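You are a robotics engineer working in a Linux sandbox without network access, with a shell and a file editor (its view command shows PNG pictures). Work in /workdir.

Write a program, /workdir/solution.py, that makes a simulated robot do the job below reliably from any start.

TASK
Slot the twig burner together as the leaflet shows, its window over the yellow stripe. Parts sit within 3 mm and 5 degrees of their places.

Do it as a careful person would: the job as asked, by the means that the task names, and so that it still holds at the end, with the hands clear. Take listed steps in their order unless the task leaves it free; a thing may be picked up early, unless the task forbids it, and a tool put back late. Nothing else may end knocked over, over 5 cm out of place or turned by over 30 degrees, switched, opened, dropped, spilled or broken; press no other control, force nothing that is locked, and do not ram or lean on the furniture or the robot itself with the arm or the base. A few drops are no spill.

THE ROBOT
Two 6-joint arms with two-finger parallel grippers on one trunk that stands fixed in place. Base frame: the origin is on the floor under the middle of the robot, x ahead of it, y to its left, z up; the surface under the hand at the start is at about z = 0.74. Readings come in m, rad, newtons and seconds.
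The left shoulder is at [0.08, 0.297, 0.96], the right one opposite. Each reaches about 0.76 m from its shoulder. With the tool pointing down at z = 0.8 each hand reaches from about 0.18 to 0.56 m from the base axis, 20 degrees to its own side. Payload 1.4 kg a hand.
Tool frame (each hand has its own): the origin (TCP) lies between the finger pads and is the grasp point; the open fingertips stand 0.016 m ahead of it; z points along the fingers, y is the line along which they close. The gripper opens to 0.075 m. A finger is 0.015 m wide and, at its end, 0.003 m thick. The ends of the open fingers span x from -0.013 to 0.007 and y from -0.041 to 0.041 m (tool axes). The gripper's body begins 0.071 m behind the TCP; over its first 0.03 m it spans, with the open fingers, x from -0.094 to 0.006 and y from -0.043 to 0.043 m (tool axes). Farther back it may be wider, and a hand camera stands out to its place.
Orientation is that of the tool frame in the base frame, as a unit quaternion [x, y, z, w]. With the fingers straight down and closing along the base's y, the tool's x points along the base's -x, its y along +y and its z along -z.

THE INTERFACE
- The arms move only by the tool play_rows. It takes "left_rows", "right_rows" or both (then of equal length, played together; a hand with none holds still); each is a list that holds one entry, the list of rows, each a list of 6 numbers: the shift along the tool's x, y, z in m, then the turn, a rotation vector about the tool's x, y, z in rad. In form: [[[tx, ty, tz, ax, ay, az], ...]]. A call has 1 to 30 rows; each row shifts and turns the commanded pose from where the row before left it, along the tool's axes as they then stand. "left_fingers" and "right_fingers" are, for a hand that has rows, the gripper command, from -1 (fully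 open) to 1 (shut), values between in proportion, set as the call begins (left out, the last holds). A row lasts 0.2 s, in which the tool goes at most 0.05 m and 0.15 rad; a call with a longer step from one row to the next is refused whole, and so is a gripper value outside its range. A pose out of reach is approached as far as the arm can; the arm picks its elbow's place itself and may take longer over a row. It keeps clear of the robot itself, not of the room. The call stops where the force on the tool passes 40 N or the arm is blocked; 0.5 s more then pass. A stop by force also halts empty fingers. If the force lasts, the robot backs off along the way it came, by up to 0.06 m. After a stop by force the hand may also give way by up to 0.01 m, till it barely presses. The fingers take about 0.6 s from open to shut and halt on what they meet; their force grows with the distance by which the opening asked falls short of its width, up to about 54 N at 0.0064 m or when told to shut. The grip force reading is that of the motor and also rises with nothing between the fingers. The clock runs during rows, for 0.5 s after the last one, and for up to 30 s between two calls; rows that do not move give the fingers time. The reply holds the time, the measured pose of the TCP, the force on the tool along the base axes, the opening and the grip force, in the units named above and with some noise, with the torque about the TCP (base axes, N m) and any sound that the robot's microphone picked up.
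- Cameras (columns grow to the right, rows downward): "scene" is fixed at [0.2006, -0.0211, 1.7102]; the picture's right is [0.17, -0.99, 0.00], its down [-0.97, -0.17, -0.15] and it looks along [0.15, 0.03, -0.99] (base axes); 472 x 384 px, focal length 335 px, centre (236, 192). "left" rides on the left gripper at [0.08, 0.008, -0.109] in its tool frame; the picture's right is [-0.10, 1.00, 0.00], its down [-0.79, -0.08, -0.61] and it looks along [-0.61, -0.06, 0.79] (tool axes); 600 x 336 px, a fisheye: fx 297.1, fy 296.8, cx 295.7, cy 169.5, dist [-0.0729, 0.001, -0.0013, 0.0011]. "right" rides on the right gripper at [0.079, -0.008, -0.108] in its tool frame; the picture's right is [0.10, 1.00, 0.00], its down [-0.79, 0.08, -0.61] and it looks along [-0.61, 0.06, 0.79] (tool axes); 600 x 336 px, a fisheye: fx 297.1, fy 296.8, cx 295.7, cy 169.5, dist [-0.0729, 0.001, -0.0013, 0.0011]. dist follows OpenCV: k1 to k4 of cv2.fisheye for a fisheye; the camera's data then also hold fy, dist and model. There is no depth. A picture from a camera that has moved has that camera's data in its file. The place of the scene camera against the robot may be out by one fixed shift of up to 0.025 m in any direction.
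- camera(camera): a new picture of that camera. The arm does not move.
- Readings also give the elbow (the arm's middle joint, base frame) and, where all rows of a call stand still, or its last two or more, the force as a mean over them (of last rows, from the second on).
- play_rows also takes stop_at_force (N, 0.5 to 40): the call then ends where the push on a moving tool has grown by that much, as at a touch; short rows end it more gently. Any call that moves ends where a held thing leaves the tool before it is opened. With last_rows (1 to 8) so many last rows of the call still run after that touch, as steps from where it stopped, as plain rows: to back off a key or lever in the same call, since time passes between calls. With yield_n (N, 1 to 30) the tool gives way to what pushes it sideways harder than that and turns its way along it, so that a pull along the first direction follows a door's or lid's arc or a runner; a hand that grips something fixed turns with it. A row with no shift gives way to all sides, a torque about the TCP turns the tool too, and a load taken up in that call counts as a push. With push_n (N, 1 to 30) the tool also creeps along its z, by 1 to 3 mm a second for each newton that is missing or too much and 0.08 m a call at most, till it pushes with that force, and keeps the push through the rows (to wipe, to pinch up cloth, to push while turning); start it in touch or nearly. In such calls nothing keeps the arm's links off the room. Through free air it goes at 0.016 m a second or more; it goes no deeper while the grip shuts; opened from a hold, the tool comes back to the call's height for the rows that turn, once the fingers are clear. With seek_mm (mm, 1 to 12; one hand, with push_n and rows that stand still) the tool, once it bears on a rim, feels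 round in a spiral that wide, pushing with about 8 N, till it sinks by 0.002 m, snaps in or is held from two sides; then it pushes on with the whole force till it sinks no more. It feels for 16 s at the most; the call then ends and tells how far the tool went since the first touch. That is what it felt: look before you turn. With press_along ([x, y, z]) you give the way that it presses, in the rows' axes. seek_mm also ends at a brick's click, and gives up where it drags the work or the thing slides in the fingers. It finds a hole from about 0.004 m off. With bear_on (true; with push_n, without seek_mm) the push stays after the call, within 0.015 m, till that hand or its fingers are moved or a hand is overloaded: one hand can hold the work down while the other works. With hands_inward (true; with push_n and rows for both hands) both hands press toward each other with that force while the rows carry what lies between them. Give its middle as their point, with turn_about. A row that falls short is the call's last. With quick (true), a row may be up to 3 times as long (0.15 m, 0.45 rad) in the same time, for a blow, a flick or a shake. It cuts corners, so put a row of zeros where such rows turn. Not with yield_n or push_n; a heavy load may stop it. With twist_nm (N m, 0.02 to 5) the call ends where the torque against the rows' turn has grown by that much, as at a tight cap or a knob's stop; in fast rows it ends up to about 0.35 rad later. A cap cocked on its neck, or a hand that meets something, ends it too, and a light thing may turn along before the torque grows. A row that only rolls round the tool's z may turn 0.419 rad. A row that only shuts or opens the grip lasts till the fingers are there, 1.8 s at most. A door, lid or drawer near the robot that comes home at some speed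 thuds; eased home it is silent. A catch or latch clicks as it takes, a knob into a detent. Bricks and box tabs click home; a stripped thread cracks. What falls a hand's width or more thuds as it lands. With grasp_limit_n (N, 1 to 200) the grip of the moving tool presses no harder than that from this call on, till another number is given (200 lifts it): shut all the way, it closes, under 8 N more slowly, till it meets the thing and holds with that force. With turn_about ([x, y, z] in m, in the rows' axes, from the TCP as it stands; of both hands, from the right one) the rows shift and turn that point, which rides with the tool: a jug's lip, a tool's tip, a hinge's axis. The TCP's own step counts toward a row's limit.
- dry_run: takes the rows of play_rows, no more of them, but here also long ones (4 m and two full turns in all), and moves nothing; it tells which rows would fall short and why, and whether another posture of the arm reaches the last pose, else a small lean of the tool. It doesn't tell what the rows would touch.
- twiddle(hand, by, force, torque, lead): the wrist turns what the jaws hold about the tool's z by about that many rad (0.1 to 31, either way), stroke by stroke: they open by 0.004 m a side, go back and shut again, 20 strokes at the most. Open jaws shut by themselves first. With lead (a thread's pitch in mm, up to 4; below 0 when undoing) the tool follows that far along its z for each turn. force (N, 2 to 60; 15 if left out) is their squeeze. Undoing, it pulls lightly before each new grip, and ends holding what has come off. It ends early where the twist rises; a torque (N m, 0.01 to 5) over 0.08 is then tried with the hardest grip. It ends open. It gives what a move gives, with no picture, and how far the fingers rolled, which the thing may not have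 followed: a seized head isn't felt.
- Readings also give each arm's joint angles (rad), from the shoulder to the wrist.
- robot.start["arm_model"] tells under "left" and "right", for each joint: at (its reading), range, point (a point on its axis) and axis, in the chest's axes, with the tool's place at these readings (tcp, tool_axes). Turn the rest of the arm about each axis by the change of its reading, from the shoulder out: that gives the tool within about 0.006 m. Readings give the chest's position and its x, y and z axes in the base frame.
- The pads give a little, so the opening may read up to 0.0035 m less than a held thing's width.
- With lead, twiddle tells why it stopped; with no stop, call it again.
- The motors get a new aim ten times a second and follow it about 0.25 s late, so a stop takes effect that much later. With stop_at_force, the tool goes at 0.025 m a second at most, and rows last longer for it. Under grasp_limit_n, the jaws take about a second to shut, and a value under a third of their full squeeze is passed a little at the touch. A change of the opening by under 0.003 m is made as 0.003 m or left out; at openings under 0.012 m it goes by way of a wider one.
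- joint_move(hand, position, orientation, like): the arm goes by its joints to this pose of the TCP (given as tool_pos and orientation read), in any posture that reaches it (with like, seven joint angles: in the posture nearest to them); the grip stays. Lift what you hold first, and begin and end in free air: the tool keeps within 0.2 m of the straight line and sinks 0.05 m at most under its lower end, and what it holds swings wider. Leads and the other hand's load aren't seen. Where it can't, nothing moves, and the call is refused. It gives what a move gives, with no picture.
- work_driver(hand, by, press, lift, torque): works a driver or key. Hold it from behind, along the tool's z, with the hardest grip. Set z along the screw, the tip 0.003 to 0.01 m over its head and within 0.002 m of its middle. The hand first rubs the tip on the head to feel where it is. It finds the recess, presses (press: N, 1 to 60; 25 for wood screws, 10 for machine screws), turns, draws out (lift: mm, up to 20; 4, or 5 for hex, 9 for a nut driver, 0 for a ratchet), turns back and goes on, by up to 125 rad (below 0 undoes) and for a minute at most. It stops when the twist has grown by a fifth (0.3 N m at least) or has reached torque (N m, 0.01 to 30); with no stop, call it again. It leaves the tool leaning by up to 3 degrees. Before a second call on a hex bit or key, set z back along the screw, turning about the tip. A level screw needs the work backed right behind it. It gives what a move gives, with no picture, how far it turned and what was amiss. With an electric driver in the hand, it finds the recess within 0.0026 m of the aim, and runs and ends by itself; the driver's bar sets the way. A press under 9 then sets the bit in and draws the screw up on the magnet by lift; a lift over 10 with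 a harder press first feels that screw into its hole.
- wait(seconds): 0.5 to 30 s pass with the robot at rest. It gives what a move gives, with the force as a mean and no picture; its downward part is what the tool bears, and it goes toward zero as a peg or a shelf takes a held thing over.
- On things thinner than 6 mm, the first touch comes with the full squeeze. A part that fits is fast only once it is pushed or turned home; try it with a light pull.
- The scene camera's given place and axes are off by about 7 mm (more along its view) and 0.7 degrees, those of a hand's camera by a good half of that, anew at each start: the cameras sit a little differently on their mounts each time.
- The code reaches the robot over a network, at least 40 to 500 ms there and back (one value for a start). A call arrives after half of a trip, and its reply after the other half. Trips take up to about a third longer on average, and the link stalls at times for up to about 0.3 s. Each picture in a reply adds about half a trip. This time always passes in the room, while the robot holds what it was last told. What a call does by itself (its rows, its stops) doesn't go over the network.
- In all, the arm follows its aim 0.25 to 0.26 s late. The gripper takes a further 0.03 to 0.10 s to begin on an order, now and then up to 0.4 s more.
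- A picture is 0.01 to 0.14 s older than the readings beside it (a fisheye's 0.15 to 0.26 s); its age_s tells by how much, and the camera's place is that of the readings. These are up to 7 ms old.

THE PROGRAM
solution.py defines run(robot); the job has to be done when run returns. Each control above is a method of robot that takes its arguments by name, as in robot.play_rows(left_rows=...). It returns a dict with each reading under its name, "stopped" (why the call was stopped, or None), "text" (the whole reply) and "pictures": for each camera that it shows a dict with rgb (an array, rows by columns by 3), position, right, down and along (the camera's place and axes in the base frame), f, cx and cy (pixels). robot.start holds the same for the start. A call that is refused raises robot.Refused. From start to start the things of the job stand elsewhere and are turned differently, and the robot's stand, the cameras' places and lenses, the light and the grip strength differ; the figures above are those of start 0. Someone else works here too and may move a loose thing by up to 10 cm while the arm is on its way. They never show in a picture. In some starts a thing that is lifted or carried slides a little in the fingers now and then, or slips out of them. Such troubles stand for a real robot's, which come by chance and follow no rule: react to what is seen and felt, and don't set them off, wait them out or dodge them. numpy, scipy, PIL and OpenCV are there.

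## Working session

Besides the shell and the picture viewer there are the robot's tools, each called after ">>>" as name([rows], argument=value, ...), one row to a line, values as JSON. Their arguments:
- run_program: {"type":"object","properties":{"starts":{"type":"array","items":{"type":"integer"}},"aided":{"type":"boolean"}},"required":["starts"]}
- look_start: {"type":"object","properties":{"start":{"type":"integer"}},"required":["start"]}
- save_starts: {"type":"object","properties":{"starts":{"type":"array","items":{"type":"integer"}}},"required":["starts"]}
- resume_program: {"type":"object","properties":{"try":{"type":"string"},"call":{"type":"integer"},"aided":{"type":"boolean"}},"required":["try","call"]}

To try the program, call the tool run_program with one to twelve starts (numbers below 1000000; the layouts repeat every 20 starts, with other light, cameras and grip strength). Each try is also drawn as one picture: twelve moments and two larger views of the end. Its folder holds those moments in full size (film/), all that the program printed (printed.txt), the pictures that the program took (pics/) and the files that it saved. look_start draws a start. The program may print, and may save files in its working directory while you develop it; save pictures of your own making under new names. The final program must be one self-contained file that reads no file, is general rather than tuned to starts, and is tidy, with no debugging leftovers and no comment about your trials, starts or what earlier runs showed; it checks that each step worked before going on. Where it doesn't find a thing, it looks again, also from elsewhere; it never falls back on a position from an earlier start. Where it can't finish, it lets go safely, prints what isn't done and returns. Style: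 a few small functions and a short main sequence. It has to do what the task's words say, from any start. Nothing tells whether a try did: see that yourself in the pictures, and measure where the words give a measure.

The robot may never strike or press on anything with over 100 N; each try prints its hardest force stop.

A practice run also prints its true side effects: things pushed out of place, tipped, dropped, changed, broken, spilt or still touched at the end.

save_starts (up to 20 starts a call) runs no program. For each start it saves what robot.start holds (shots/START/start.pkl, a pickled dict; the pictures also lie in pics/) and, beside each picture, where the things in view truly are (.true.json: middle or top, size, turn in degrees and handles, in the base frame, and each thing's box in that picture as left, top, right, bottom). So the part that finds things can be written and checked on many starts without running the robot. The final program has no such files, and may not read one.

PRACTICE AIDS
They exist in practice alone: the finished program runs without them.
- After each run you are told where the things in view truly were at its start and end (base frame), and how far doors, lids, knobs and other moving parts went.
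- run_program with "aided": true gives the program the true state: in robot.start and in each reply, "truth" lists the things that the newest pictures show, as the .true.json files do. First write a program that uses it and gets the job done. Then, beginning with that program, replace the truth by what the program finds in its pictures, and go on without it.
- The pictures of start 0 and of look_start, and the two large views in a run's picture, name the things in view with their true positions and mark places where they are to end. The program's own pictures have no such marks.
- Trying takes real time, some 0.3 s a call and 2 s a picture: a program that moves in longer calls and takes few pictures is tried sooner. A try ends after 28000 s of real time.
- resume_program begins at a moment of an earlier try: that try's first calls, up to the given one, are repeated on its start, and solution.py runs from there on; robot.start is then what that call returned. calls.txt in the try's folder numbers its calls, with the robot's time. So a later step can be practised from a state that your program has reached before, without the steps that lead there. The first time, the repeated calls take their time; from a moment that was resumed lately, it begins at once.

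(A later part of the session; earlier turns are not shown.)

```bash
cd /workdir; python3 -c "
import json,pickle,numpy as np
from collections import defaultdict
T=defaultdict(list)
for i in range(20):
    seen={}
    for c in ['scene','left','right']:
        for t in json.load(open(f'shots/{i}/pics/000_{c}.true.json'))['things']:
            if 'yaw' not in t: print(i,c,t); continue
            seen[(t['name'],tuple(t['centre']))]=t
    for (n,c),t in seen.items(): T[n].append((i,c,t['yaw'],t['size'],t['foot_top_z']))
for n,v in T.items():
    print(n,v[0][3:], set(tuple(r[3]) for r in v))
    if n in ('side plate','firebrick liner','lower pot bar','plain plate'): continue
    print('  ',' | '.join(f'{r[0]}: {r[1][0]:.3f} {r[1][1]:.3f} {r[1][2]:.3f} {r[2]:.0f}' for r in v))
for i in range(20):
    d=pickle.load(open(f'shots/{i}/start.pkl','rb'))
    print(i,d['left_tool_pos'],d['right_tool_pos'],d['chest position'],d['pictures']['scene']['position'],d['pictures']['scene']['f'])
    if i<4:
      for c in ['left','right']:
        p=d['pictures'][c]; print('     ',p['f'],p['fy'],p['cx'],p['cy'],p['dist'])
"
```

```text
3 scene {'name': 'blanket', 'centre': [0.519, -0.527, 0.763], 'corners': [[0.368, -0.565, 0.758], [0.608, -0.601, 0.756], [0.645, -0.462, 0.741], [0.437, -0.467, 0.757]], 'top_z': 0.809, 'own_corners': [[0.383, -0.524, 0.741], [0.489, -0.572, 0.741], [0.587, -0.48, 0.745], [0.546, -0.612, 0.741]], 'lies_open': 0.21, 'box': [223, 40, 280, 77]}
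3 left {'name': 'blanket', 'centre': [0.519, -0.527, 0.763], 'corners': [[0.368, -0.565, 0.758], [0.608, -0.601, 0.756], [0.645, -0.462, 0.741], [0.437, -0.467, 0.757]], 'top_z': 0.809, 'own_corners': [[0.383, -0.524, 0.741], [0.489, -0.572, 0.741], [0.587, -0.48, 0.745], [0.546, -0.612, 0.741]], 'lies_open': 0.21, 'box': [-5, 133, 68, 254]}
3 right {'name': 'blanket', 'centre': [0.519, -0.527, 0.763], 'corners': [[0.368, -0.565, 0.758], [0.608, -0.601, 0.756], [0.645, -0.462, 0.741], [0.437, -0.467, 0.757]], 'top_z': 0.809, 'own_corners': [[0.383, -0.524, 0.741], [0.489, -0.572, 0.741], [0.587, -0.48, 0.745], [0.546, -0.612, 0.741]], 'lies_open': 0.21, 'box': [27, 27, 134, 225]}
4 scene {'name': 'blanket', 'centre': [0.419, -0.477, 0.763], 'corners': [[0.268, -0.515, 0.758], [0.508, -0.551, 0.756], [0.545, -0.412, 0.741], [0.337, -0.417, 0.757]], 'top_z': 0.809, 'own_corners': [[0.283, -0.474, 0.741], [0.389, -0.522, 0.741], [0.487, -0.43, 0.745], [0.446, -0.562, 0.741]], 'lies_open': 0.21, 'box': [414, 50, 472, 103]}
4 left {'name': 'blanket', 'centre': [0.419, -0.477, 0.763], 'corners': [[0.268, -0.515, 0.758], [0.508, -0.551, 0.756], [0.545, -0.412, 0.741], [0.337, -0.417, 0.757]], 'top_z': 0.809, 'own_corners': [[0.283, -0.474, 0.741], [0.389, -0.522, 0.741], [0.487, -0.43, 0.745], [0.446, -0.562, 0.741]], 'lies_open': 0.21, 'box': [-9, 203, 6, 243]}
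4 right {'name': 'blanket', 'centre': [0.419, -0.477, 0.763], 'corners': [[0.268, -0.515, 0.758], [0.508, -0.551, 0.756], [0.545, -0.412, 0.741], [0.337, -0.417, 0.757]], 'top_z': 0.809, 'own_corners': [[0.283, -0.474, 0.741], [0.389, -0.522, 0.741], [0.487, -0.43, 0.745], [0.446, -0.562, 0.741]], 'lies_open': 0.21, 'box': [35, 17, 152, 208]}
6 scene {'name': 'blanket', 'centre': [0.469, -0.477, 0.763], 'corners': [[0.318, -0.515, 0.758], [0.558, -0.551, 0.756], [0.596, -0.412, 0.741], [0.387, -0.417, 0.757]], 'top_z': 0.809, 'own_corners': [[0.333, -0.474, 0.741], [0.439, -0.522, 0.741], [0.538, -0.43, 0.745], [0.496, -0.562, 0.741]], 'lies_open': 0.21, 'box': [325, 322, 428, 384]}
6 left {'name': 'blanket', 'centre': [0.469, -0.477, 0.763], 'corners': [[0.318, -0.515, 0.758], [0.558, -0.551, 0.756], [0.596, -0.412, 0.741], [0.387, -0.417, 0.757]], 'top_z': 0.809, 'own_corners': [[0.333, -0.474, 0.741], [0.439, -0.522, 0.741], [0.538, -0.43, 0.745], [0.496, -0.562, 0.741]], 'lies_open': 0.21, 'box': [-9, 77, 58, 215]}
6 right {'name': 'blanket', 'centre': [0.469, -0.477, 0.763], 'corners': [[0.318, -0.515, 0.758], [0.558, -0.551, 0.756], [0.596, -0.412, 0.741], [0.387, -0.417, 0.757]], 'top_z': 0.809, 'own_corners': [[0.333, -0.474, 0.741], [0.439, -0.522, 0.741], [0.538, -0.43, 0.745], [0.496, -0.562, 0.741]], 'lies_open': 0.21, 'box': [223, 51, 326, 224]}
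7 scene {'name': 'blanket', 'centre': [0.519, -0.477, 0.763], 'corners': [[0.368, -0.515, 0.758], [0.608, -0.551, 0.756], [0.646, -0.412, 0.741], [0.437, -0.417, 0.757]], 'top_z': 0.809, 'own_corners': [[0.383, -0.474, 0.741], [0.489, -0.522, 0.741], [0.588, -0.43, 0.745], [0.546, -0.562, 0.741]], 'lies_open': 0.21, 'box': [351, 289, 450, 384]}
7 left {'name': 'blanket', 'centre': [0.519, -0.477, 0.763], 'corners': [[0.368, -0.515, 0.758], [0.608, -0.551, 0.756], [0.646, -0.412, 0.741], [0.437, -0.417, 0.757]], 'top_z': 0.809, 'own_corners': [[0.383, -0.474, 0.741], [0.489, -0.522, 0.741], [0.588, -0.43, 0.745], [0.546, -0.562, 0.741]], 'lies_open': 0.21, 'box': [-10, 178, 31, 253]}
7 right {'name': 'blanket', 'centre': [0.519, -0.477, 0.763], 'corners': [[0.368, -0.515, 0.758], [0.608, -0.551, 0.756], [0.646, -0.412, 0.741], [0.437, -0.417, 0.757]], 'top_z': 0.809, 'own_corners': [[0.383, -0.474, 0.741], [0.489, -0.522, 0.741], [0.588, -0.43, 0.745], [0.546, -0.562, 0.741]], 'lies_open': 0.21, 'box': [212, 108, 314, 274]}
8 scene {'name': 'blanket', 'centre': [0.469, -0.427, 0.763], 'corners': [[0.318, -0.465, 0.758], [0.558, -0.501, 0.756], [0.595, -0.362, 0.741], [0.387, -0.367, 0.757]], 'top_z': 0.809, 'own_corners': [[0.333, -0.424, 0.741], [0.439, -0.472, 0.741], [0.538, -0.38, 0.745], [0.496, -0.512, 0.741]], 'lies_open': 0.21, 'box': [352, 94, 416, 220]}
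8 left {'name': 'blanket', 'centre': [0.469, -0.427, 0.763], 'corners': [[0.318, -0.465, 0.758], [0.558, -0.501, 0.756], [0.595, -0.362, 0.741], [0.387, -0.367, 0.757]], 'top_z': 0.809, 'own_corners': [[0.333, -0.424, 0.741], [0.439, -0.472, 0.741], [0.538, -0.38, 0.745], [0.496, -0.512, 0.741]], 'lies_open': 0.21, 'box': [1, 102, 72, 223]}
8 right {'name': 'blanket', 'centre': [0.469, -0.427, 0.763], 'corners': [[0.318, -0.465, 0.758], [0.558, -0.501, 0.756], [0.595, -0.362, 0.741], [0.387, -0.367, 0.757]], 'top_z': 0.809, 'own_corners': [[0.333, -0.424, 0.741], [0.439, -0.472, 0.741], [0.538, -0.38, 0.745], [0.496, -0.512, 0.741]], 'lies_open': 0.21, 'box': [220, 51, 331, 245]}
10 scene {'name': 'blanket', 'centre': [0.519, -0.427, 0.763], 'corners': [[0.368, -0.465, 0.758], [0.608, -0.501, 0.756], [0.645, -0.362, 0.741], [0.437, -0.367, 0.757]], 'top_z': 0.809, 'own_corners': [[0.383, -0.424, 0.741], [0.489, -0.472, 0.741], [0.587, -0.38, 0.745], [0.546, -0.512, 0.741]], 'lies_open': 0.21, 'box': [345, 224, 424, 330]}
10 left {'name': 'blanket', 'centre': [0.519, -0.427, 0.763], 'corners': [[0.368, -0.465, 0.758], [0.608, -0.501, 0.756], [0.645, -0.362, 0.741], [0.437, -0.367, 0.757]], 'top_z': 0.809, 'own_corners': [[0.383, -0.424, 0.741], [0.489, -0.472, 0.741], [0.587, -0.38, 0.745], [0.546, -0.512, 0.741]], 'lies_open': 0.21, 'box': [-4, 157, 78, 263]}
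10 right {'name': 'blanket', 'centre': [0.519, -0.427, 0.763], 'corners': [[0.368, -0.465, 0.758], [0.608, -0.501, 0.756], [0.645, -0.362, 0.741], [0.437, -0.367, 0.757]], 'top_z': 0.809, 'own_corners': [[0.383, -0.424, 0.741], [0.489, -0.472, 0.741], [0.587, -0.38, 0.745], [0.546, -0.512, 0.741]], 'lies_open': 0.21, 'box': [232, 90, 339, 256]}
11 scene {'name': 'blanket', 'centre': [0.469, -0.427, 0.763], 'corners': [[0.318, -0.465, 0.758], [0.558, -0.501, 0.756], [0.595, -0.362, 0.741], [0.387, -0.367, 0.757]], 'top_z': 0.809, 'own_corners': [[0.333, -0.424, 0.741], [0.439, -0.472, 0.741], [0.537, -0.38, 0.745], [0.496, -0.512, 0.741]], 'lies_open': 0.21, 'box': [355, 132, 410, 227]}
11 left {'name': 'blanket', 'centre': [0.469, -0.427, 0.763], 'corners': [[0.318, -0.465, 0.758], [0.558, -0.501, 0.756], [0.595, -0.362, 0.741], [0.387, -0.367, 0.757]], 'top_z': 0.809, 'own_corners': [[0.333, -0.424, 0.741], [0.439, -0.472, 0.741], [0.537, -0.38, 0.745], [0.496, -0.512, 0.741]], 'lies_open': 0.21, 'box': [-3, 181, 58, 259]}
11 right {'name': 'blanket', 'centre': [0.469, -0.427, 0.763], 'corners': [[0.318, -0.465, 0.758], [0.558, -0.501, 0.756], [0.595, -0.362, 0.741], [0.387, -0.367, 0.757]], 'top_z': 0.809, 'own_corners': [[0.333, -0.424, 0.741], [0.439, -0.472, 0.741], [0.537, -0.38, 0.745], [0.496, -0.512, 0.741]], 'lies_open': 0.21, 'box': [224, 56, 338, 251]}
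12 scene {'name': 'blanket', 'centre': [0.469, -0.427, 0.763], 'corners': [[0.318, -0.465, 0.758], [0.558, -0.501, 0.756], [0.595, -0.362, 0.741], [0.387, -0.367, 0.757]], 'top_z': 0.809, 'own_corners': [[0.333, -0.424, 0.741], [0.439, -0.472, 0.741], [0.538, -0.38, 0.745], [0.496, -0.512, 0.741]], 'lies_open': 0.21}
12 left {'name': 'blanket', 'centre': [0.469, -0.427, 0.763], 'corners': [[0.318, -0.465, 0.758], [0.558, -0.501, 0.756], [0.595, -0.362, 0.741], [0.387, -0.367, 0.757]], 'top_z': 0.809, 'own_corners': [[0.333, -0.424, 0.741], [0.439, -0.472, 0.741], [0.538, -0.38, 0.745], [0.496, -0.512, 0.741]], 'lies_open': 0.21, 'box': [-2, 131, 71, 247]}
12 right {'name': 'blanket', 'centre': [0.469, -0.427, 0.763], 'corners': [[0.318, -0.465, 0.758], [0.558, -0.501, 0.756], [0.595, -0.362, 0.741], [0.387, -0.367, 0.757]], 'top_z': 0.809, 'own_corners': [[0.333, -0.424, 0.741], [0.439, -0.472, 0.741], [0.538, -0.38, 0.745], [0.496, -0.512, 0.741]], 'lies_open': 0.21, 'box': [197, 64, 308, 271]}
13 scene {'name': 'blanket', 'centre': [0.519, -0.377, 0.763], 'corners': [[0.368, -0.415, 0.758], [0.608, -0.451, 0.756], [0.645, -0.312, 0.741], [0.437, -0.317, 0.757]], 'top_z': 0.809, 'own_corners': [[0.383, -0.374, 0.741], [0.489, -0.422, 0.741], [0.588, -0.33, 0.745], [0.546, -0.462, 0.741]], 'lies_open': 0.21, 'box': [350, 206, 430, 316]}
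13 left {'name': 'blanket', 'centre': [0.519, -0.377, 0.763], 'corners': [[0.368, -0.415, 0.758], [0.608, -0.451, 0.756], [0.645, -0.312, 0.741], [0.437, -0.317, 0.757]], 'top_z': 0.809, 'own_corners': [[0.383, -0.374, 0.741], [0.489, -0.422, 0.741], [0.588, -0.33, 0.745], [0.546, -0.462, 0.741]], 'lies_open': 0.21, 'box': [6, 139, 86, 254]}
13 right {'name': 'blanket', 'centre': [0.519, -0.377, 0.763], 'corners': [[0.368, -0.415, 0.758], [0.608, -0.451, 0.756], [0.645, -0.312, 0.741], [0.437, -0.317, 0.757]], 'top_z': 0.809, 'own_corners': [[0.383, -0.374, 0.741], [0.489, -0.422, 0.741], [0.588, -0.33, 0.745], [0.546, -0.462, 0.741]], 'lies_open': 0.21, 'box': [234, 97, 345, 275]}
17 scene {'name': 'blanket', 'centre': [0.469, -0.477, 0.763], 'corners': [[0.318, -0.515, 0.758], [0.558, -0.551, 0.756], [0.596, -0.412, 0.741], [0.387, -0.417, 0.757]], 'top_z': 0.809, 'own_corners': [[0.333, -0.474, 0.741], [0.439, -0.522, 0.741], [0.538, -0.43, 0.745], [0.496, -0.562, 0.741]], 'lies_open': 0.21, 'box': [342, 266, 450, 361]}
17 left {'name': 'blanket', 'centre': [0.469, -0.477, 0.763], 'corners': [[0.318, -0.515, 0.758], [0.558, -0.551, 0.756], [0.596, -0.412, 0.741], [0.387, -0.417, 0.757]], 'top_z': 0.809, 'own_corners': [[0.333, -0.474, 0.741], [0.439, -0.522, 0.741], [0.538, -0.43, 0.745], [0.496, -0.562, 0.741]], 'lies_open': 0.21, 'box': [-8, 106, 47, 231]}
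17 right {'name': 'blanket', 'centre': [0.469, -0.477, 0.763], 'corners': [[0.318, -0.515, 0.758], [0.558, -0.551, 0.756], [0.596, -0.412, 0.741], [0.387, -0.417, 0.757]], 'top_z': 0.809, 'own_corners': [[0.333, -0.474, 0.741], [0.439, -0.522, 0.741], [0.538, -0.43, 0.745], [0.496, -0.562, 0.741]], 'lies_open': 0.21, 'box': [236, 6, 368, 226]}
19 scene {'name': 'blanket', 'centre': [0.469, -0.477, 0.763], 'corners': [[0.318, -0.515, 0.758], [0.558, -0.551, 0.756], [0.596, -0.412, 0.741], [0.387, -0.417, 0.757]], 'top_z': 0.809, 'own_corners': [[0.333, -0.474, 0.741], [0.439, -0.522, 0.741], [0.538, -0.43, 0.745], [0.496, -0.562, 0.741]], 'lies_open': 0.21, 'box': [282, 37, 356, 106]}
19 left {'name': 'blanket', 'centre': [0.469, -0.477, 0.763], 'corners': [[0.318, -0.515, 0.758], [0.558, -0.551, 0.756], [0.596, -0.412, 0.741], [0.387, -0.417, 0.757]], 'top_z': 0.809, 'own_corners': [[0.333, -0.474, 0.741], [0.439, -0.522, 0.741], [0.538, -0.43, 0.745], [0.496, -0.562, 0.741]], 'lies_open': 0.21, 'box': [-10, 175, 21, 235]}
19 right {'name': 'blanket', 'centre': [0.469, -0.477, 0.763], 'corners': [[0.318, -0.515, 0.758], [0.558, -0.551, 0.756], [0.596, -0.412, 0.741], [0.387, -0.417, 0.757]], 'top_z': 0.809, 'own_corners': [[0.333, -0.474, 0.741], [0.439, -0.522, 0.741], [0.538, -0.43, 0.745], [0.496, -0.562, 0.741]], 'lies_open': 0.21, 'box': [35, 23, 144, 211]}
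side plate ([0.124, 0.003, 0.124], [0.746, 0.87]) {(0.124, 0.003, 0.124)}
plain plate ([0.124, 0.003, 0.11], [0.746, 0.856]) {(0.124, 0.003, 0.11)}
window plate ([0.124, 0.003, 0.11], [0.746, 0.856]) {(0.124, 0.003, 0.11)}
   0: 0.441 0.203 0.801 -1 | 1: 0.454 0.246 0.801 9 | 2: 0.514 0.154 0.801 -2 | 3: 0.521 0.089 0.801 0 | 4: 0.446 0.138 0.801 0 | 5: 0.496 0.202 0.801 5 | 6: 0.546 0.142 0.801 11 | 7: 0.573 0.138 0.801 6 | 8: 0.497 0.196 0.801 12 | 9: 0.518 0.138 0.801 8 | 10: 0.530 0.192 0.801 2 | 11: 0.507 0.188 0.801 6 | 12: 0.500 0.194 0.801 9 | 13: 0.520 0.251 0.801 -2 | 14: 0.431 0.158 0.801 1 | 15: 0.497 0.156 0.801 1 | 16: 0.566 0.137 0.801 2 | 17: 0.474 0.155 0.801 -7 | 18: 0.468 0.198 0.801 -9 | 19: 0.539 0.134 0.801 -1
fire grate ([0.052, 0.082, 0.024], [0.74, 0.764]) {(0.052, 0.082, 0.024)}
   0: 0.233 -0.049 0.752 -4 | 1: 0.236 0.150 0.752 139 | 2: 0.289 0.132 0.752 -93 | 3: 0.336 -0.241 0.752 147 | 4: 0.416 -0.316 0.752 -107 | 5: 0.277 0.113 0.752 158 | 6: 0.364 -0.321 0.752 -9 | 7: 0.397 -0.112 0.752 178 | 8: 0.278 -0.065 0.752 5 | 9: 0.383 -0.124 0.752 -13 | 10: 0.596 -0.190 0.752 -113 | 11: 0.492 -0.234 0.752 -169 | 12: 0.278 0.105 0.752 83 | 13: 0.316 -0.121 0.752 -162 | 14: 0.216 -0.131 0.752 107 | 15: 0.226 0.022 0.752 80 | 16: 0.325 0.054 0.752 -72 | 17: 0.285 -0.244 0.752 179 | 18: 0.271 0.088 0.752 46 | 19: 0.281 -0.097 0.752 79
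firebrick liner ([0.013, 0.082, 0.114], [0.746, 0.86]) {(0.013, 0.082, 0.114)}
flue top ([0.116, 0.116, 0.02], [0.74, 0.76]) {(0.116, 0.116, 0.02)}
   0: 0.345 -0.190 0.750 3 | 1: 0.299 -0.068 0.750 114 | 2: 0.303 -0.238 0.750 -156 | 3: 0.466 -0.236 0.750 -94 | 4: 0.267 -0.144 0.750 152 | 5: 0.308 -0.103 0.750 -5 | 6: 0.491 -0.276 0.750 171 | 7: 0.415 -0.283 0.750 178 | 8: 0.329 -0.221 0.750 -23 | 9: 0.338 -0.282 0.750 8 | 10: 0.430 -0.228 0.750 116 | 11: 0.306 -0.119 0.750 -114 | 12: 0.370 -0.114 0.750 -115 | 13: 0.472 -0.151 0.750 92 | 14: 0.368 -0.216 0.750 -134 | 15: 0.382 -0.265 0.750 -11 | 16: 0.360 -0.232 0.750 131 | 17: 0.400 -0.155 0.750 -83 | 18: 0.339 -0.110 0.750 -81 | 19: 0.358 -0.285 0.750 -7
lower pot bar ([0.112, 0.003, 0.033], [0.746, 0.779]) {(0.112, 0.003, 0.033)}
upper pot bar ([0.112, 0.003, 0.033], [0.746, 0.779]) {(0.112, 0.003, 0.033)}
   0: 0.235 0.181 0.762 8 | 1: 0.263 0.303 0.762 17 | 2: 0.363 0.210 0.762 0 | 3: 0.329 0.063 0.762 -13 | 4: 0.299 0.189 0.762 2 | 5: 0.350 0.228 0.762 0 | 6: 0.304 0.166 0.762 -22 | 7: 0.408 0.146 0.762 0 | 8: 0.326 0.272 0.762 0 | 9: 0.284 0.160 0.762 -8 | 10: 0.329 0.192 0.762 -4 | 11: 0.309 0.238 0.762 17 | 12: 0.313 0.194 0.762 -7 | 13: 0.352 0.274 0.762 -14 | 14: 0.251 0.184 0.762 -18 | 15: 0.289 0.176 0.762 15 | 16: 0.380 0.183 0.762 -19 | 17: 0.328 0.198 0.762 -3 | 18: 0.322 0.210 0.762 -16 | 19: 0.343 0.158 0.762 5
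plate comb ([0.135, 0.13, 0.032], [0.74, 0.772]) {(0.135, 0.13, 0.032)}
   0: 0.442 0.257 0.756 -91 | 1: 0.446 0.299 0.756 -81 | 2: 0.516 0.208 0.756 -92 | 3: 0.521 0.143 0.756 -90 | 4: 0.446 0.192 0.756 -90 | 5: 0.492 0.256 0.756 -85 | 6: 0.536 0.195 0.756 -79 | 8: 0.485 0.249 0.756 -78 | 9: 0.511 0.192 0.756 -82 | 10: 0.528 0.246 0.756 -88 | 12: 0.491 0.247 0.756 -81 | 13: 0.522 0.305 0.756 -92 | 14: 0.430 0.212 0.756 -89 | 15: 0.496 0.210 0.756 -89 | 16: 0.564 0.191 0.756 -88 | 17: 0.480 0.208 0.756 -97 | 18: 0.477 0.251 0.756 -99 | 19: 0.540 0.188 0.756 -91
bar comb ([0.075, 0.07, 0.018], [0.74, 0.758]) {(0.075, 0.07, 0.018)}
   0: 0.232 0.201 0.749 -82 | 1: 0.257 0.322 0.749 -73 | 2: 0.363 0.230 0.749 -90 | 3: 0.333 0.082 0.749 -103 | 4: 0.299 0.209 0.749 -88 | 5: 0.350 0.248 0.749 -90 | 6: 0.312 0.184 0.749 -112 | 7: 0.408 0.166 0.749 -90 | 8: 0.326 0.292 0.749 -90 | 9: 0.286 0.180 0.749 -98 | 10: 0.331 0.212 0.749 -94 | 11: 0.303 0.257 0.749 -73 | 12: 0.315 0.213 0.749 -97 | 13: 0.357 0.293 0.749 -104 | 14: 0.257 0.203 0.749 -108 | 15: 0.284 0.195 0.749 -75 | 16: 0.386 0.202 0.749 -109 | 17: 0.329 0.218 0.749 -93 | 18: 0.327 0.229 0.749 -106 | 19: 0.342 0.178 0.749 -85
burner foot plate ([0.15, 0.15, 0.012], [0.74, 0.752]) {(0.15, 0.15, 0.012)}
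   0: 0.375 0.075 0.746 -90 | 1: 0.375 0.125 0.746 -90 | 2: 0.425 0.025 0.746 -90 | 3: 0.475 -0.025 0.746 -90 | 4: 0.375 0.025 0.746 -90 | 5: 0.425 0.075 0.746 -90 | 6: 0.425 0.025 0.746 -90 | 8: 0.425 0.075 0.746 -90 | 9: 0.425 0.025 0.746 -90 | 10: 0.475 0.075 0.746 -90 | 12: 0.425 0.075 0.746 -90 | 13: 0.475 0.125 0.746 -90 | 14: 0.375 0.025 0.746 -90 | 15: 0.375 0.025 0.746 -90 | 16: 0.475 0.025 0.746 -90 | 17: 0.425 0.025 0.746 -90 | 18: 0.425 0.075 0.746 -90 | 19: 0.425 0.025 0.746 -90
liner comb ([0.1, 0.09, 0.024], [0.74, 0.764]) {(0.1, 0.09, 0.024)}
   0: 0.510 -0.135 0.752 -91 | 1: 0.491 -0.031 0.752 -89 | 2: 0.456 -0.192 0.752 -75 | 3: 0.600 -0.191 0.752 -94 | 4: 0.433 -0.137 0.752 -70 | 5: 0.514 -0.082 0.752 -104 | 7: 0.563 -0.212 0.752 -99 | 8: 0.547 -0.120 0.752 -83 | 9: 0.497 -0.184 0.752 -102 | 12: 0.524 -0.094 0.752 -94 | 14: 0.512 -0.125 0.752 -93 | 15: 0.491 -0.125 0.752 -80 | 16: 0.522 -0.158 0.752 -78 | 17: 0.538 -0.143 0.752 -106 | 18: 0.541 -0.104 0.752 -99 | 19: 0.563 -0.156 0.752 -89
leaflet ([0.42, 0.193, 0.265], [0.74, 1.005]) {(0.42, 0.193, 0.265)}
   0: 0.678 0.067 0.873 -90 | 1: 0.665 0.151 0.873 -93 | 4: 0.646 -0.034 0.873 -96 | 5: 0.695 0.074 0.873 -87 | 6: 0.728 0.017 0.873 -90 | 9: 0.704 0.063 0.873 -90 | 14: 0.678 0.037 0.873 -89 | 15: 0.674 0.025 0.873 -90 | 17: 0.717 0.010 0.873 -92
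0 [0.3675, 0.2507, 0.9547] [0.2714, -0.0156, 0.982] [0.0002, 0.0001, 0.9601] [ 0.2006 -0.0211  1.7102] 335.1
      297.1 296.8 295.7 169.5 [-0.0729  0.001  -0.0013  0.0011]
      297.1 296.8 295.7 169.5 [-0.0729  0.001  -0.0013  0.0011]
1 [0.2756, 0.282, 0.9896] [0.271, 0.03, 0.9533] [0.0001, 0.0001, 0.9599] [-0.02   -0.1079  2.0067] 527.5
      297.1 296.8 295.7 169.5 [-0.0729  0.001  -0.0013  0.0011]
      297.1 296.8 295.7 169.5 [-0.0729  0.001  -0.0013  0.0011]
2 [0.3251, 0.2239, 0.9542] [0.2713, -0.0211, 0.9806] [0.0, -0.0001, 0.96] [ 0.0399 -0.2019  2.0181] 527.5
      297.1 296.8 295.7 169.5 [-0.0729  0.001  -0.0013  0.0011]
      297.1 296.8 295.7 169.5 [-0.0729  0.001  -0.0013  0.0011]
3 [0.3059, 0.1345, 0.9556] [0.3429, -0.1965, 0.9546] [-0.0001, -0.0001, 0.96] [0.2636 0.1412 1.6888] 415.7
      297.1 296.8 295.7 169.5 [-0.0729  0.001  -0.0013  0.0011]
      297.1 296.8 295.7 169.5 [-0.0729  0.001  -0.0013  0.0011]
4 [0.3089, 0.5482, 0.9551] [0.3101, -0.121, 0.9992] [-0.0001, 0.0001, 0.9601] [0.1164 0.1112 1.804 ] 527.5
5 [0.2767, 0.2839, 0.9992] [0.2726, -0.0027, 0.9543] [-0.0002, 0.0001, 0.96] [ 0.0196 -0.0245  2.0011] 527.5
6 [0.3402, 0.2004, 0.9795] [0.2739, -0.4516, 1.0117] [0.0, -0.0, 0.9601] [ 0.2287 -0.2736  1.7225] 413.4
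7 [0.2457, 0.4817, 0.9774] [0.2779, -0.4455, 0.9538] [-0.0001, -0.0002, 0.96] [ 0.249  -0.2197  1.7839] 456.1
8 [0.303, 0.2511, 0.9906] [0.2978, -0.4031, 0.9527] [0.0001, -0.0, 0.96] [ 0.1936 -0.0738  1.7471] 425.8
9 [0.2428, 0.487, 1.0037] [0.3202, -0.0915, 0.9543] [0.0001, 0.0, 0.9601] [ 0.1817 -0.1194  1.745 ] 449.5
10 [0.3193, 0.2329, 0.954] [0.287, -0.4257, 0.9525] [-0.0, 0.0002, 0.9601] [ 0.177  -0.1705  1.7048] 350.4
11 [0.2269, 0.4983, 1.0167] [0.2897, -0.4209, 0.9523] [-0.0001, -0.0001, 0.96] [0.1499 0.0704 1.8043] 352.7
12 [0.299, 0.2568, 0.9555] [0.3002, -0.3932, 0.9494] [-0.0001, 0.0001, 0.9601] [ 0.1302 -0.3022  1.6896] 507.2
13 [0.3099, 0.246, 0.9551] [0.3001, -0.397, 0.9508] [0.0001, -0.0, 0.9598] [ 0.1689 -0.1329  1.7738] 387.1
14 [0.3206, 0.2259, 0.9557] [0.2709, -0.038, 0.9545] [0.0002, -0.0, 0.96] [-0.0567 -0.0713  2.0267] 527.5
15 [0.2988, 0.2598, 0.9966] [0.2697, -0.045, 0.9542] [0.0001, 0.0001, 0.9599] [-0.0753 -0.3463  2.0042] 527.5
16 [0.316, 0.2379, 1.0139] [0.3189, -0.0975, 0.9546] [0.0, -0.0, 0.9601] [ 0.1321 -0.1851  2.0317] 527.5
17 [0.3311, 0.2147, 0.9541] [0.3503, -0.4897, 0.955] [-0.0, 0.0001, 0.9599] [ 0.1784 -0.2395  1.7538] 421.4
18 [0.3198, 0.2329, 1.027] [0.2698, -0.0457, 0.9545] [-0.0001, -0.0, 0.96] [ 0.194  -0.513   1.4356] 465.4
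19 [0.2951, 0.5596, 0.9562] [0.3154, -0.1142, 0.9874] [-0.0001, 0.0001, 0.9601] [0.1654 0.2828 1.7987] 509.5
```

```bash
cd /workdir; cat > lib0.py <<'EOF'
import numpy as np, cv2, pickle, time
from scipy.spatial.transform import Rotation as Rot
DOWN = np.array([[-1.,0,0],[0,1,0],[0,0,-1]])
def rz(a): return Rot.from_euler('z',a).as_matrix()
def ry(a): return Rot.from_euler('y',a).as_matrix()
def rx(a): return Rot.from_euler('x',a).as_matrix()
def ori(yaw=0,pitch=0,roll=0):
    return rz(np.radians(yaw))@ry(-np.radians(pitch))@rx(np.radians(roll))@DOWN
class Arm:
    def __init__(s,robot,side):
        s.robot,s.side=robot,side; s.take(robot.start); s.cp,s.cR=s.p.copy(),s.R.copy()
    def take(s,r):
        s.r=r; s.p=np.array(r[s.side+'_tool_pos']); s.R=Rot.from_quat(r[s.side+'_orientation']).as_matrix()
    def rows(s,p,R,step=0.04,turn=0.12):
        rv=Rot.from_matrix(s.cR.T@R).as_rotvec()
        n=max(1,int(np.ceil(max(np.linalg.norm(p-s.cp)/step,np.linalg.norm(rv)/turn))))
        out=[];Rk=s.cR.copy();dR=Rot.from_rotvec(rv/n).as_matrix()
        for k in range(n):
            out.append(list(map(float,Rk.T@(p-s.cp)/n))+list(map(float,rv/n))); Rk=Rk@dR
        return out
    def go(s,p,R=None,fingers=None,step=0.04,hold=0,**kw):
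        p=np.array(p,float); R=s.cR if R is None else R
        rows=s.rows(p,R,step)+[[0.]*6]*hold
        for i in range(0,len(rows),30):
            a={s.side+'_rows':[rows[i:i+30]]}
            if fingers is not None: a[s.side+'_fingers']=fingers
            r=s.robot.play_rows(**a,**kw); s.take(r)
            if r['stopped']: print('STOP',r['stopped']); break
        s.cp,s.cR=p,R
        print(s.side,'t',r['time_s'],'err mm',np.round((s.p-p)*1e3,1),'deg',np.round(np.degrees(Rot.from_matrix(s.R@R.T).as_rotvec()),2),'F',r[s.side+'_contact_force'],'w',r[s.side+'_width'],list(r['pictures']))
        return r
EOF
cat lib0.py > solution.py; cat >> solution.py <<'EOF'
def run(robot):
    L,R=Arm(robot,'left'),Arm(robot,'right')
    r=L.go([0.3,0.45,1.05],ori(0))
    print(r['text'])
    log=[]
    for z in (1.06,0.99):
      for y in (-0.09,0.02,0.12,0.22):
        R.go([0.60 if z>1 else 0.57,y,z-0.06],ori(0,40),hold=2)
        r=robot.camera(camera='right'); log.append(r)
    print(r['text'], r.keys())
    pickle.dump(log,open('log.pkl','wb'))
EOF
```

```text
(no output)
```

>>> run_program(starts=[0], aided=true)

```text
start 0: the program ran to its end; ended at 15 s after 17 calls; force stops 0; side effects: none; picture: runs/002_start0/film.png
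truly, at the start (base frame, m): side plate middle [0.443, 0.311, 0.808], turned -1.0 degrees; side plate middle [0.442, 0.275, 0.808], turned -1.0 degrees; plain plate middle [0.442, 0.239, 0.801], turned -1.0 degrees; window plate middle [0.441, 0.203, 0.801], turned -1.0 degrees; fire grate middle [0.233, -0.049, 0.752], turned -4.0 degrees; firebrick liner middle [0.51, -0.109, 0.803], turned -91.0 degrees; firebrick liner middle [0.509, -0.161, 0.803], turned -91.0 degrees; flue top middle [0.345, -0.19, 0.75], turned 3.0 degrees; lower pot bar middle [0.229, 0.221, 0.762], turned 8.0 degrees; upper pot bar middle [0.235, 0.181, 0.762], turned 8.0 degrees; plate comb middle [0.442, 0.257, 0.756], turned -91.0 degrees; bar comb middle [0.232, 0.201, 0.749], turned -82.0 degrees; burner foot plate middle [0.375, 0.075, 0.746], turned -90.0 degrees; liner comb middle [0.51, -0.135, 0.752], turned -91.0 degrees; leaflet middle [0.678, 0.067, 0.873], turned -90.0 degrees
truly, at the end (base frame, m): side plate middle [0.443, 0.311, 0.808], turned -1.0 degrees; side plate middle [0.442, 0.275, 0.808], turned -1.0 degrees; plain plate middle [0.442, 0.239, 0.801], turned -1.0 degrees; window plate middle [0.441, 0.203, 0.801], turned -1.0 degrees; fire grate middle [0.233, -0.049, 0.752], turned -4.0 degrees; firebrick liner middle [0.51, -0.109, 0.803], turned -91.0 degrees; firebrick liner middle [0.509, -0.161, 0.803], turned -91.0 degrees; flue top middle [0.345, -0.19, 0.75], turned 3.0 degrees; lower pot bar middle [0.229, 0.221, 0.762], turned 8.0 degrees; upper pot bar middle [0.235, 0.181, 0.762], turned 8.0 degrees; liner comb middle [0.51, -0.135, 0.752], turned -91.0 degrees; leaflet middle [0.678, 0.067, 0.873], turned -90.0 degrees; burner foot plate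 middle [0.375, 0.075, 0.746], turned -90.0 degrees; plate comb middle [0.442, 0.257, 0.756], turned -91.0 degrees; bar comb middle [0.232, 0.201, 0.749], turned -82.0 degrees; blanket middle [0.419, -0.427, 0.763], its own corners [[0.283, -0.424, 0.741], [0.389, -0.472, 0.741], [0.488, -0.38, 0.745], [0.446, -0.512, 0.741]], 21% lying open
left t 1.6 err mm [ 16.3 -37.4 -22. ] deg [ 0.34 -0.11  0.23] F [-0.3, -0.6, -0.3] w 0.0751 []
time_s: 1.6
left_tool_pos: [0.3163, 0.4126, 1.028]
left_orientation: [-0.002, 1.0, 0.003, 0.001]
left_contact_force: [-0.3, -0.6, -0.3]
left_moment: [0.01, -0.01, 0.02]
left_width: 0.0751
left_grasp_force: 0.0
left_joint angles: [-0.356, 0.199, 0.0, 1.412, 1.525, 1.576, -0.353]
left_elbow: [0.128, 0.325, 1.2189]
left hand out of reach, approached as far as the arm can: row 5 (row 5: joint 4 at its end (1 is at the shoulder); short by 0.006 m and 0.0 rad)
right_tool_pos: [0.2713, -0.0156, 0.982]
right_orientation: [-0.003, 1.0, 0.003, -0.003]
right_contact_force: [0.9, -0.4, 0.1]
right_moment: [0.0, -0.02, 0.07]
right_width: 0.0751
right_grasp_force: 0.1
right_joint angles: [0.836, 0.435, 0.0, 1.286, 1.421, 1.562, 0.831]
right_elbow: [0.1479, -0.2032, 1.1999]
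left joints allow a turn about the tool's z of: [1.745, -2.618]
chest position: [0.0002, 0.0001, 0.9601]
chest axes: [[1.0, 0.0, 0.0], [0.0, 1.0, 0.0], [0.0, 0.0, 1.0]]
right t 4.3 err mm [-4.2  2.4  1.1] deg [0.11 0.23 0.04] F [-1.6, -0.8, -0.5] w 0.0751 []
right t 5.2 err mm [ -1.8 -95.6   1.3] deg [ 0.35 -0.6   0.37] F [-2.0, -0.8, -0.3] w 0.0751 []
right t 6.1 err mm [-3.50e+00 -1.93e+02 -1.00e-01] deg [ 0.31 -0.24  0.48] F [0.3, -0.4, 1.0] w 0.0751 []
right t 7.0 err mm [  -5.3 -291.4   -6.9] deg [-0.19  0.38  0.18] F [0.5, -0.3, 0.3] w 0.0751 []
right t 9.7 err mm [  -5.1 -290.8    1.4] deg [-0.06 -0.49 -0.51] F [-0.6, -0.2, 0.1] w 0.0751 []
right t 11.3 err mm [  -5.5 -289.9   -8.7] deg [0.03 0.48 0.25] F [2.1, 1.1, 0.6] w 0.0751 []
right t 13.0 err mm [  -4.9 -290.    -0.6] deg [ 0.18 -0.24  0.19] F [-0.4, -1.5, 0.1] w 0.0751 []
right t 14.7 err mm [  -3.7 -290.2    0.3] deg [ 0.18 -0.24  0.19] F [-1.6, -1.5, -0.6] w 0.0751 []
taken dict_keys(['stopped', 'text', 'taken', 'truth', 'pictures'])
```

```bash
cd /workdir; ls -R runs/002_start0 | head -70; cat runs/002_start0/calls.txt | cut -c1-300
```

```text
runs/002_start0:
calls.txt
film
film.png
log.pkl
pics
printed.txt
solution.py

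runs/002_start0/film:
00_0s.png
01_0s.png
02_5s.png
03_5s.png
04_5s.png
05_5s.png
06_11s.png
07_11s.png
08_11s.png
09_11s.png
10_15s.png
11_15s.png

runs/002_start0/pics:
000_left.json
000_left.png
000_right.json
000_right.png
000_scene.json
000_scene.png
003_right.json
003_right.png
006_right.json
006_right.png
008_right.json
008_right.png
010_right.json
010_right.png
012_right.json
012_right.png
015_right.json
015_right.png
017_right.json
017_right.png
019_right.json
019_right.png
1 1.6 s play_rows
2 4.3 s play_rows
3 4.4 s camera
4 5.2 s play_rows
5 5.3 s camera
6 6.1 s play_rows
7 6.2 s camera
8 7.0 s play_rows
9 7.0 s camera
10 9.7 s play_rows
11 9.7 s camera
12 11.3 s play_rows
13 11.4 s camera
14 13.0 s play_rows
15 13.1 s camera
16 14.7 s play_rows
17 14.8 s camera
```

View /workdir/runs/002_start0/film.png

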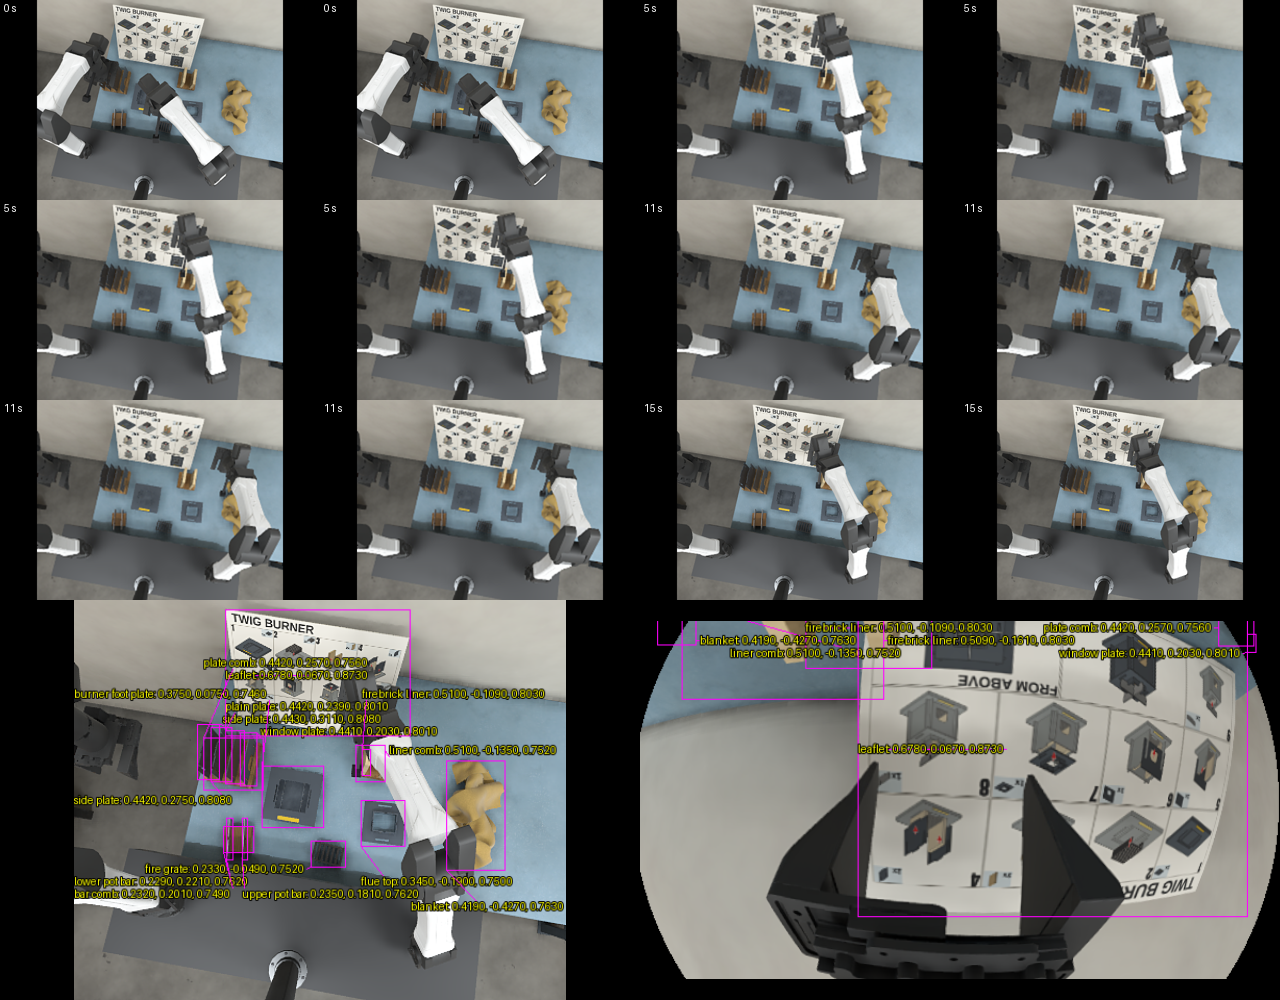

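```bash
cd /workdir; cat >> lib0.py <<'EOF'
class Kin:
    def __init__(s,start,side):
        m=start['arm_model'][side]; k=[0,1,3,4,5,6]
        s.at=np.array(m['at'])[k]; s.rng=np.array(m['range'])[k]; s.pt=np.array(m['point'])[k]+start['chest position']
        s.ax=np.array(m['axis'])[k]; s.ax/=np.linalg.norm(s.ax,axis=1)[:,None]
        s.tcp=np.array(m['tcp'])+start['chest position']; s.R0=Rot.from_matrix(np.array(m['tool_axes']).T).as_matrix()
    def fk(s,q):
        R=np.eye(3);t=np.zeros(3);P=[];A=[]
        for i in range(6):
            P.append(R@s.pt[i]+t);A.append(R@s.ax[i])
            Ri=cv2.Rodrigues(s.ax[i]*(q[i]-s.at[i]))[0]
            t=t+R@(s.pt[i]-Ri@s.pt[i]);R=R@Ri
        p=R@s.tcp+t;P=np.array(P);A=np.array(A)
        return p,R@s.R0,np.vstack([np.cross(A,p-P).T,A.T]),P
    def ik(s,p,R,q=None):
        q=s.at.copy() if q is None else q.copy()
        for _ in range(60):
            p1,R1,J,_=s.fk(q); e=np.r_[p-p1,cv2.Rodrigues(R@R1.T)[0].ravel()]
            if np.abs(e).max()<1e-5: return q,float(np.minimum(q-s.rng[:,0],s.rng[:,1]-q).min())
            d=np.linalg.solve(J.T@J+1e-5*np.eye(6),J.T@e); q=q+d*min(1,0.3/np.abs(d).max())
        return q,-1.
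EOF
python3 -c "
from lib0 import *
d=pickle.load(open('shots/0/start.pkl','rb'))
for side in ['left','right']:
  K=Kin(d,side)
  for z in (0.76,0.86,0.95,1.0,1.05):
    print(side,z)
    for x in np.arange(0.65,0.19,-0.05):
        print(f'{x:.2f}',' '.join(f'{K.ik(np.array([x,y,z]),ori(0))[1]:5.2f}' for y in np.arange(0.4,-0.41,-0.05)))
  break
"
```

```text
left 0.76
0.65 -1.00 -1.00 -1.00 -1.00 -1.00 -1.00 -1.00 -1.00 -1.00 -1.00 -1.00 -1.00 -1.00 -1.00 -1.00 -1.00 -1.00
0.60 -1.00 -1.00 -1.00 -1.00 -1.00 -1.00 -1.00 -1.00 -1.00 -1.00 -1.00 -1.00 -1.00 -1.00 -1.00 -1.00 -1.00
0.55 -1.00 -1.00  0.19 -1.00 -1.00 -1.00 -1.00 -1.00 -1.00 -1.00 -1.00 -1.00 -1.00 -1.00 -1.00 -1.00 -1.00
0.50  0.53  0.57  0.58  0.57  0.53  0.46  0.34 -1.00 -1.00 -1.00 -1.00 -1.00 -1.00 -1.00 -1.00 -1.00 -1.00
0.45  0.72  0.75  0.76  0.75  0.72  0.68  0.60  0.49  0.30 -1.00 -1.00 -1.00 -1.00 -1.00 -1.00 -1.00 -1.00
0.40  0.87  0.89  0.90  0.89  0.87  0.82  0.76  0.68  0.56  0.37 -1.00 -1.00 -1.00 -1.00 -1.00 -1.00 -1.00
0.35  0.99  1.01  0.99  1.01  0.99  0.94  0.89  0.81  0.71  0.58  0.36 -1.00 -1.00 -1.00 -1.00 -1.00 -1.00
0.30  0.84  0.78  0.76  0.78  0.84  0.93  0.99  0.91  0.82  0.70  0.55  0.23 -1.00 -1.00 -1.00 -1.00 -1.00
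0.25  0.63  0.56  0.54  0.56  0.63  0.73  0.87  1.00  0.91  0.80  0.66  0.46 -1.00 -1.00 -1.00 -1.00 -1.00
0.20  0.44  0.36  0.34  0.36  0.44  0.56  0.70  0.88  0.98  0.87  0.74  0.57  0.21 -1.00 -1.00 -1.00 -1.00
left 0.86
0.65 -1.00 -1.00 -1.00 -1.00 -1.00 -1.00 -1.00 -1.00 -1.00 -1.00 -1.00 -1.00 -1.00 -1.00 -1.00 -1.00 -1.00
0.60 -1.00 -1.00 -1.00 -1.00 -1.00 -1.00 -1.00 -1.00 -1.00 -1.00 -1.00 -1.00 -1.00 -1.00 -1.00 -1.00 -1.00
0.55 -1.00 -1.00 -1.00 -1.00 -1.00 -1.00 -1.00 -1.00 -1.00 -1.00 -1.00 -1.00 -1.00 -1.00 -1.00 -1.00 -1.00
0.50  0.22  0.26  0.27  0.26  0.22  0.13 -1.00 -1.00 -1.00 -1.00 -1.00 -1.00 -1.00 -1.00 -1.00 -1.00 -1.00
0.45  0.42  0.45  0.45  0.45  0.42  0.38  0.30  0.17 -1.00 -1.00 -1.00 -1.00 -1.00 -1.00 -1.00 -1.00 -1.00
0.40  0.55  0.57  0.57  0.57  0.55  0.51  0.46  0.38  0.26 -1.00 -1.00 -1.00 -1.00 -1.00 -1.00 -1.00 -1.00
0.35  0.63  0.65  0.65  0.65  0.63  0.60  0.56  0.50  0.41  0.27 -1.00 -1.00 -1.00 -1.00 -1.00 -1.00 -1.00
0.30  0.69  0.70  0.70  0.70  0.69  0.67  0.63  0.58  0.51  0.40  0.24 -1.00 -1.00 -1.00 -1.00 -1.00 -1.00
0.25  0.72  0.72  0.71  0.72  0.72  0.71  0.68  0.64  0.58  0.49  0.36  0.12 -1.00 -1.00 -1.00 -1.00 -1.00
0.20  0.62  0.55  0.53  0.56  0.62  0.72  0.71  0.68  0.63  0.55  0.44  0.26 -1.00 -1.00 -1.00 -1.00 -1.00
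left 0.95
0.65 -1.00 -1.00 -1.00 -1.00 -1.00 -1.00 -1.00 -1.00 -1.00 -1.00 -1.00 -1.00 -1.00 -1.00 -1.00 -1.00 -1.00
0.60 -1.00 -1.00 -1.00 -1.00 -1.00 -1.00 -1.00 -1.00 -1.00 -1.00 -1.00 -1.00 -1.00 -1.00 -1.00 -1.00 -1.00
0.55 -1.00 -1.00 -1.00 -1.00 -1.00 -1.00 -1.00 -1.00 -1.00 -1.00 -1.00 -1.00 -1.00 -1.00 -1.00 -1.00 -1.00
0.50 -1.00 -1.00 -1.00 -1.00 -1.00 -1.00 -1.00 -1.00 -1.00 -1.00 -1.00 -1.00 -1.00 -1.00 -1.00 -1.00 -1.00
0.45  0.08  0.11  0.12  0.11  0.08  0.01 -0.14 -1.00 -1.00 -1.00 -1.00 -1.00 -1.00 -1.00 -1.00 -1.00 -1.00
0.40  0.22  0.23  0.24  0.23  0.22  0.18  0.12  0.02 -1.00 -1.00 -1.00 -1.00 -1.00 -1.00 -1.00 -1.00 -1.00
0.35  0.29  0.31  0.31  0.31  0.29  0.27  0.23  0.17  0.06 -1.00 -1.00 -1.00 -1.00 -1.00 -1.00 -1.00 -1.00
0.30  0.33  0.34  0.34  0.34  0.33  0.32  0.29  0.25  0.18  0.05 -1.00 -1.00 -1.00 -1.00 -1.00 -1.00 -1.00
0.25  0.34  0.33  0.33  0.33  0.34  0.34  0.33  0.30  0.25  0.16 -0.01 -1.00 -1.00 -1.00 -1.00 -1.00 -1.00
0.20  0.31  0.29  0.28  0.29  0.31  0.33  0.34  0.33  0.29  0.22  0.09 -1.00 -1.00 -1.00 -1.00 -1.00 -1.00
left 1.0
0.65 -1.00 -1.00 -1.00 -1.00 -1.00 -1.00 -1.00 -1.00 -1.00 -1.00 -1.00 -1.00 -1.00 -1.00 -1.00 -1.00 -1.00
0.60 -1.00 -1.00 -1.00 -1.00 -1.00 -1.00 -1.00 -1.00 -1.00 -1.00 -1.00 -1.00 -1.00 -1.00 -1.00 -1.00 -1.00
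0.55 -1.00 -1.00 -1.00 -1.00 -1.00 -1.00 -1.00 -1.00 -1.00 -1.00 -1.00 -1.00 -1.00 -1.00 -1.00 -1.00 -1.00
0.50 -1.00 -1.00 -1.00 -1.00 -1.00 -1.00 -1.00 -1.00 -1.00 -1.00 -1.00 -1.00 -1.00 -1.00 -1.00 -1.00 -1.00
0.45 -0.21 -0.15 -0.13 -0.15 -0.21 -1.00 -1.00 -1.00 -1.00 -1.00 -1.00 -1.00 -1.00 -1.00 -1.00 -1.00 -1.00
0.40  0.01  0.03  0.04  0.03  0.01 -0.04 -0.13 -1.00 -1.00 -1.00 -1.00 -1.00 -1.00 -1.00 -1.00 -1.00 -1.00
0.35  0.09  0.11  0.11  0.11  0.09  0.07  0.02 -0.06 -0.25 -1.00 -1.00 -1.00 -1.00 -1.00 -1.00 -1.00 -1.00
0.30  0.13  0.14  0.14  0.14  0.13  0.12  0.10  0.05 -0.04 -0.27 -1.00 -1.00 -1.00 -1.00 -1.00 -1.00 -1.00
0.25  0.14  0.13  0.13  0.13  0.14  0.14  0.13  0.10  0.04 -0.07 -1.00 -1.00 -1.00 -1.00 -1.00 -1.00 -1.00
0.20  0.11  0.09  0.08  0.09  0.11  0.13  0.14  0.13  0.09  0.01 -0.17 -1.00 -1.00 -1.00 -1.00 -1.00 -1.00
left 1.05
0.65 -1.00 -1.00 -1.00 -1.00 -1.00 -1.00 -1.00 -1.00 -1.00 -1.00 -1.00 -1.00 -1.00 -1.00 -1.00 -1.00 -1.00
0.60 -1.00 -1.00 -1.00 -1.00 -1.00 -1.00 -1.00 -1.00 -1.00 -1.00 -1.00 -1.00 -1.00 -1.00 -1.00 -1.00 -1.00
0.55 -1.00 -1.00 -1.00 -1.00 -1.00 -1.00 -1.00 -1.00 -1.00 -1.00 -1.00 -1.00 -1.00 -1.00 -1.00 -1.00 -1.00
0.50 -1.00 -1.00 -1.00 -1.00 -1.00 -1.00 -1.00 -1.00 -1.00 -1.00 -1.00 -1.00 -1.00 -1.00 -1.00 -1.00 -1.00
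0.45 -1.00 -1.00 -1.00 -1.00 -1.00 -1.00 -1.00 -1.00 -1.00 -1.00 -1.00 -1.00 -1.00 -1.00 -1.00 -1.00 -1.00
0.40 -0.26 -0.22 -0.21 -0.22 -0.26 -0.37 -1.00 -1.00 -1.00 -1.00 -1.00 -1.00 -1.00 -1.00 -1.00 -1.00 -1.00
0.35 -0.13 -0.11 -0.10 -0.11 -0.13 -0.16 -0.23 -1.00 -1.00 -1.00 -1.00 -1.00 -1.00 -1.00 -1.00 -1.00 -1.00
0.30 -0.07 -0.07 -0.06 -0.07 -0.07 -0.09 -0.12 -0.19 -0.39 -1.00 -1.00 -1.00 -1.00 -1.00 -1.00 -1.00 -1.00
0.25 -0.06 -0.06 -0.07 -0.06 -0.06 -0.06 -0.08 -0.12 -0.20 -1.00 -1.00 -1.00 -1.00 -1.00 -1.00 -1.00 -1.00
0.20 -0.08 -0.10 -0.11 -0.10 -0.08 -0.07 -0.06 -0.08 -0.13 -0.26 -1.00 -1.00 -1.00 -1.00 -1.00 -1.00 -1.00
```

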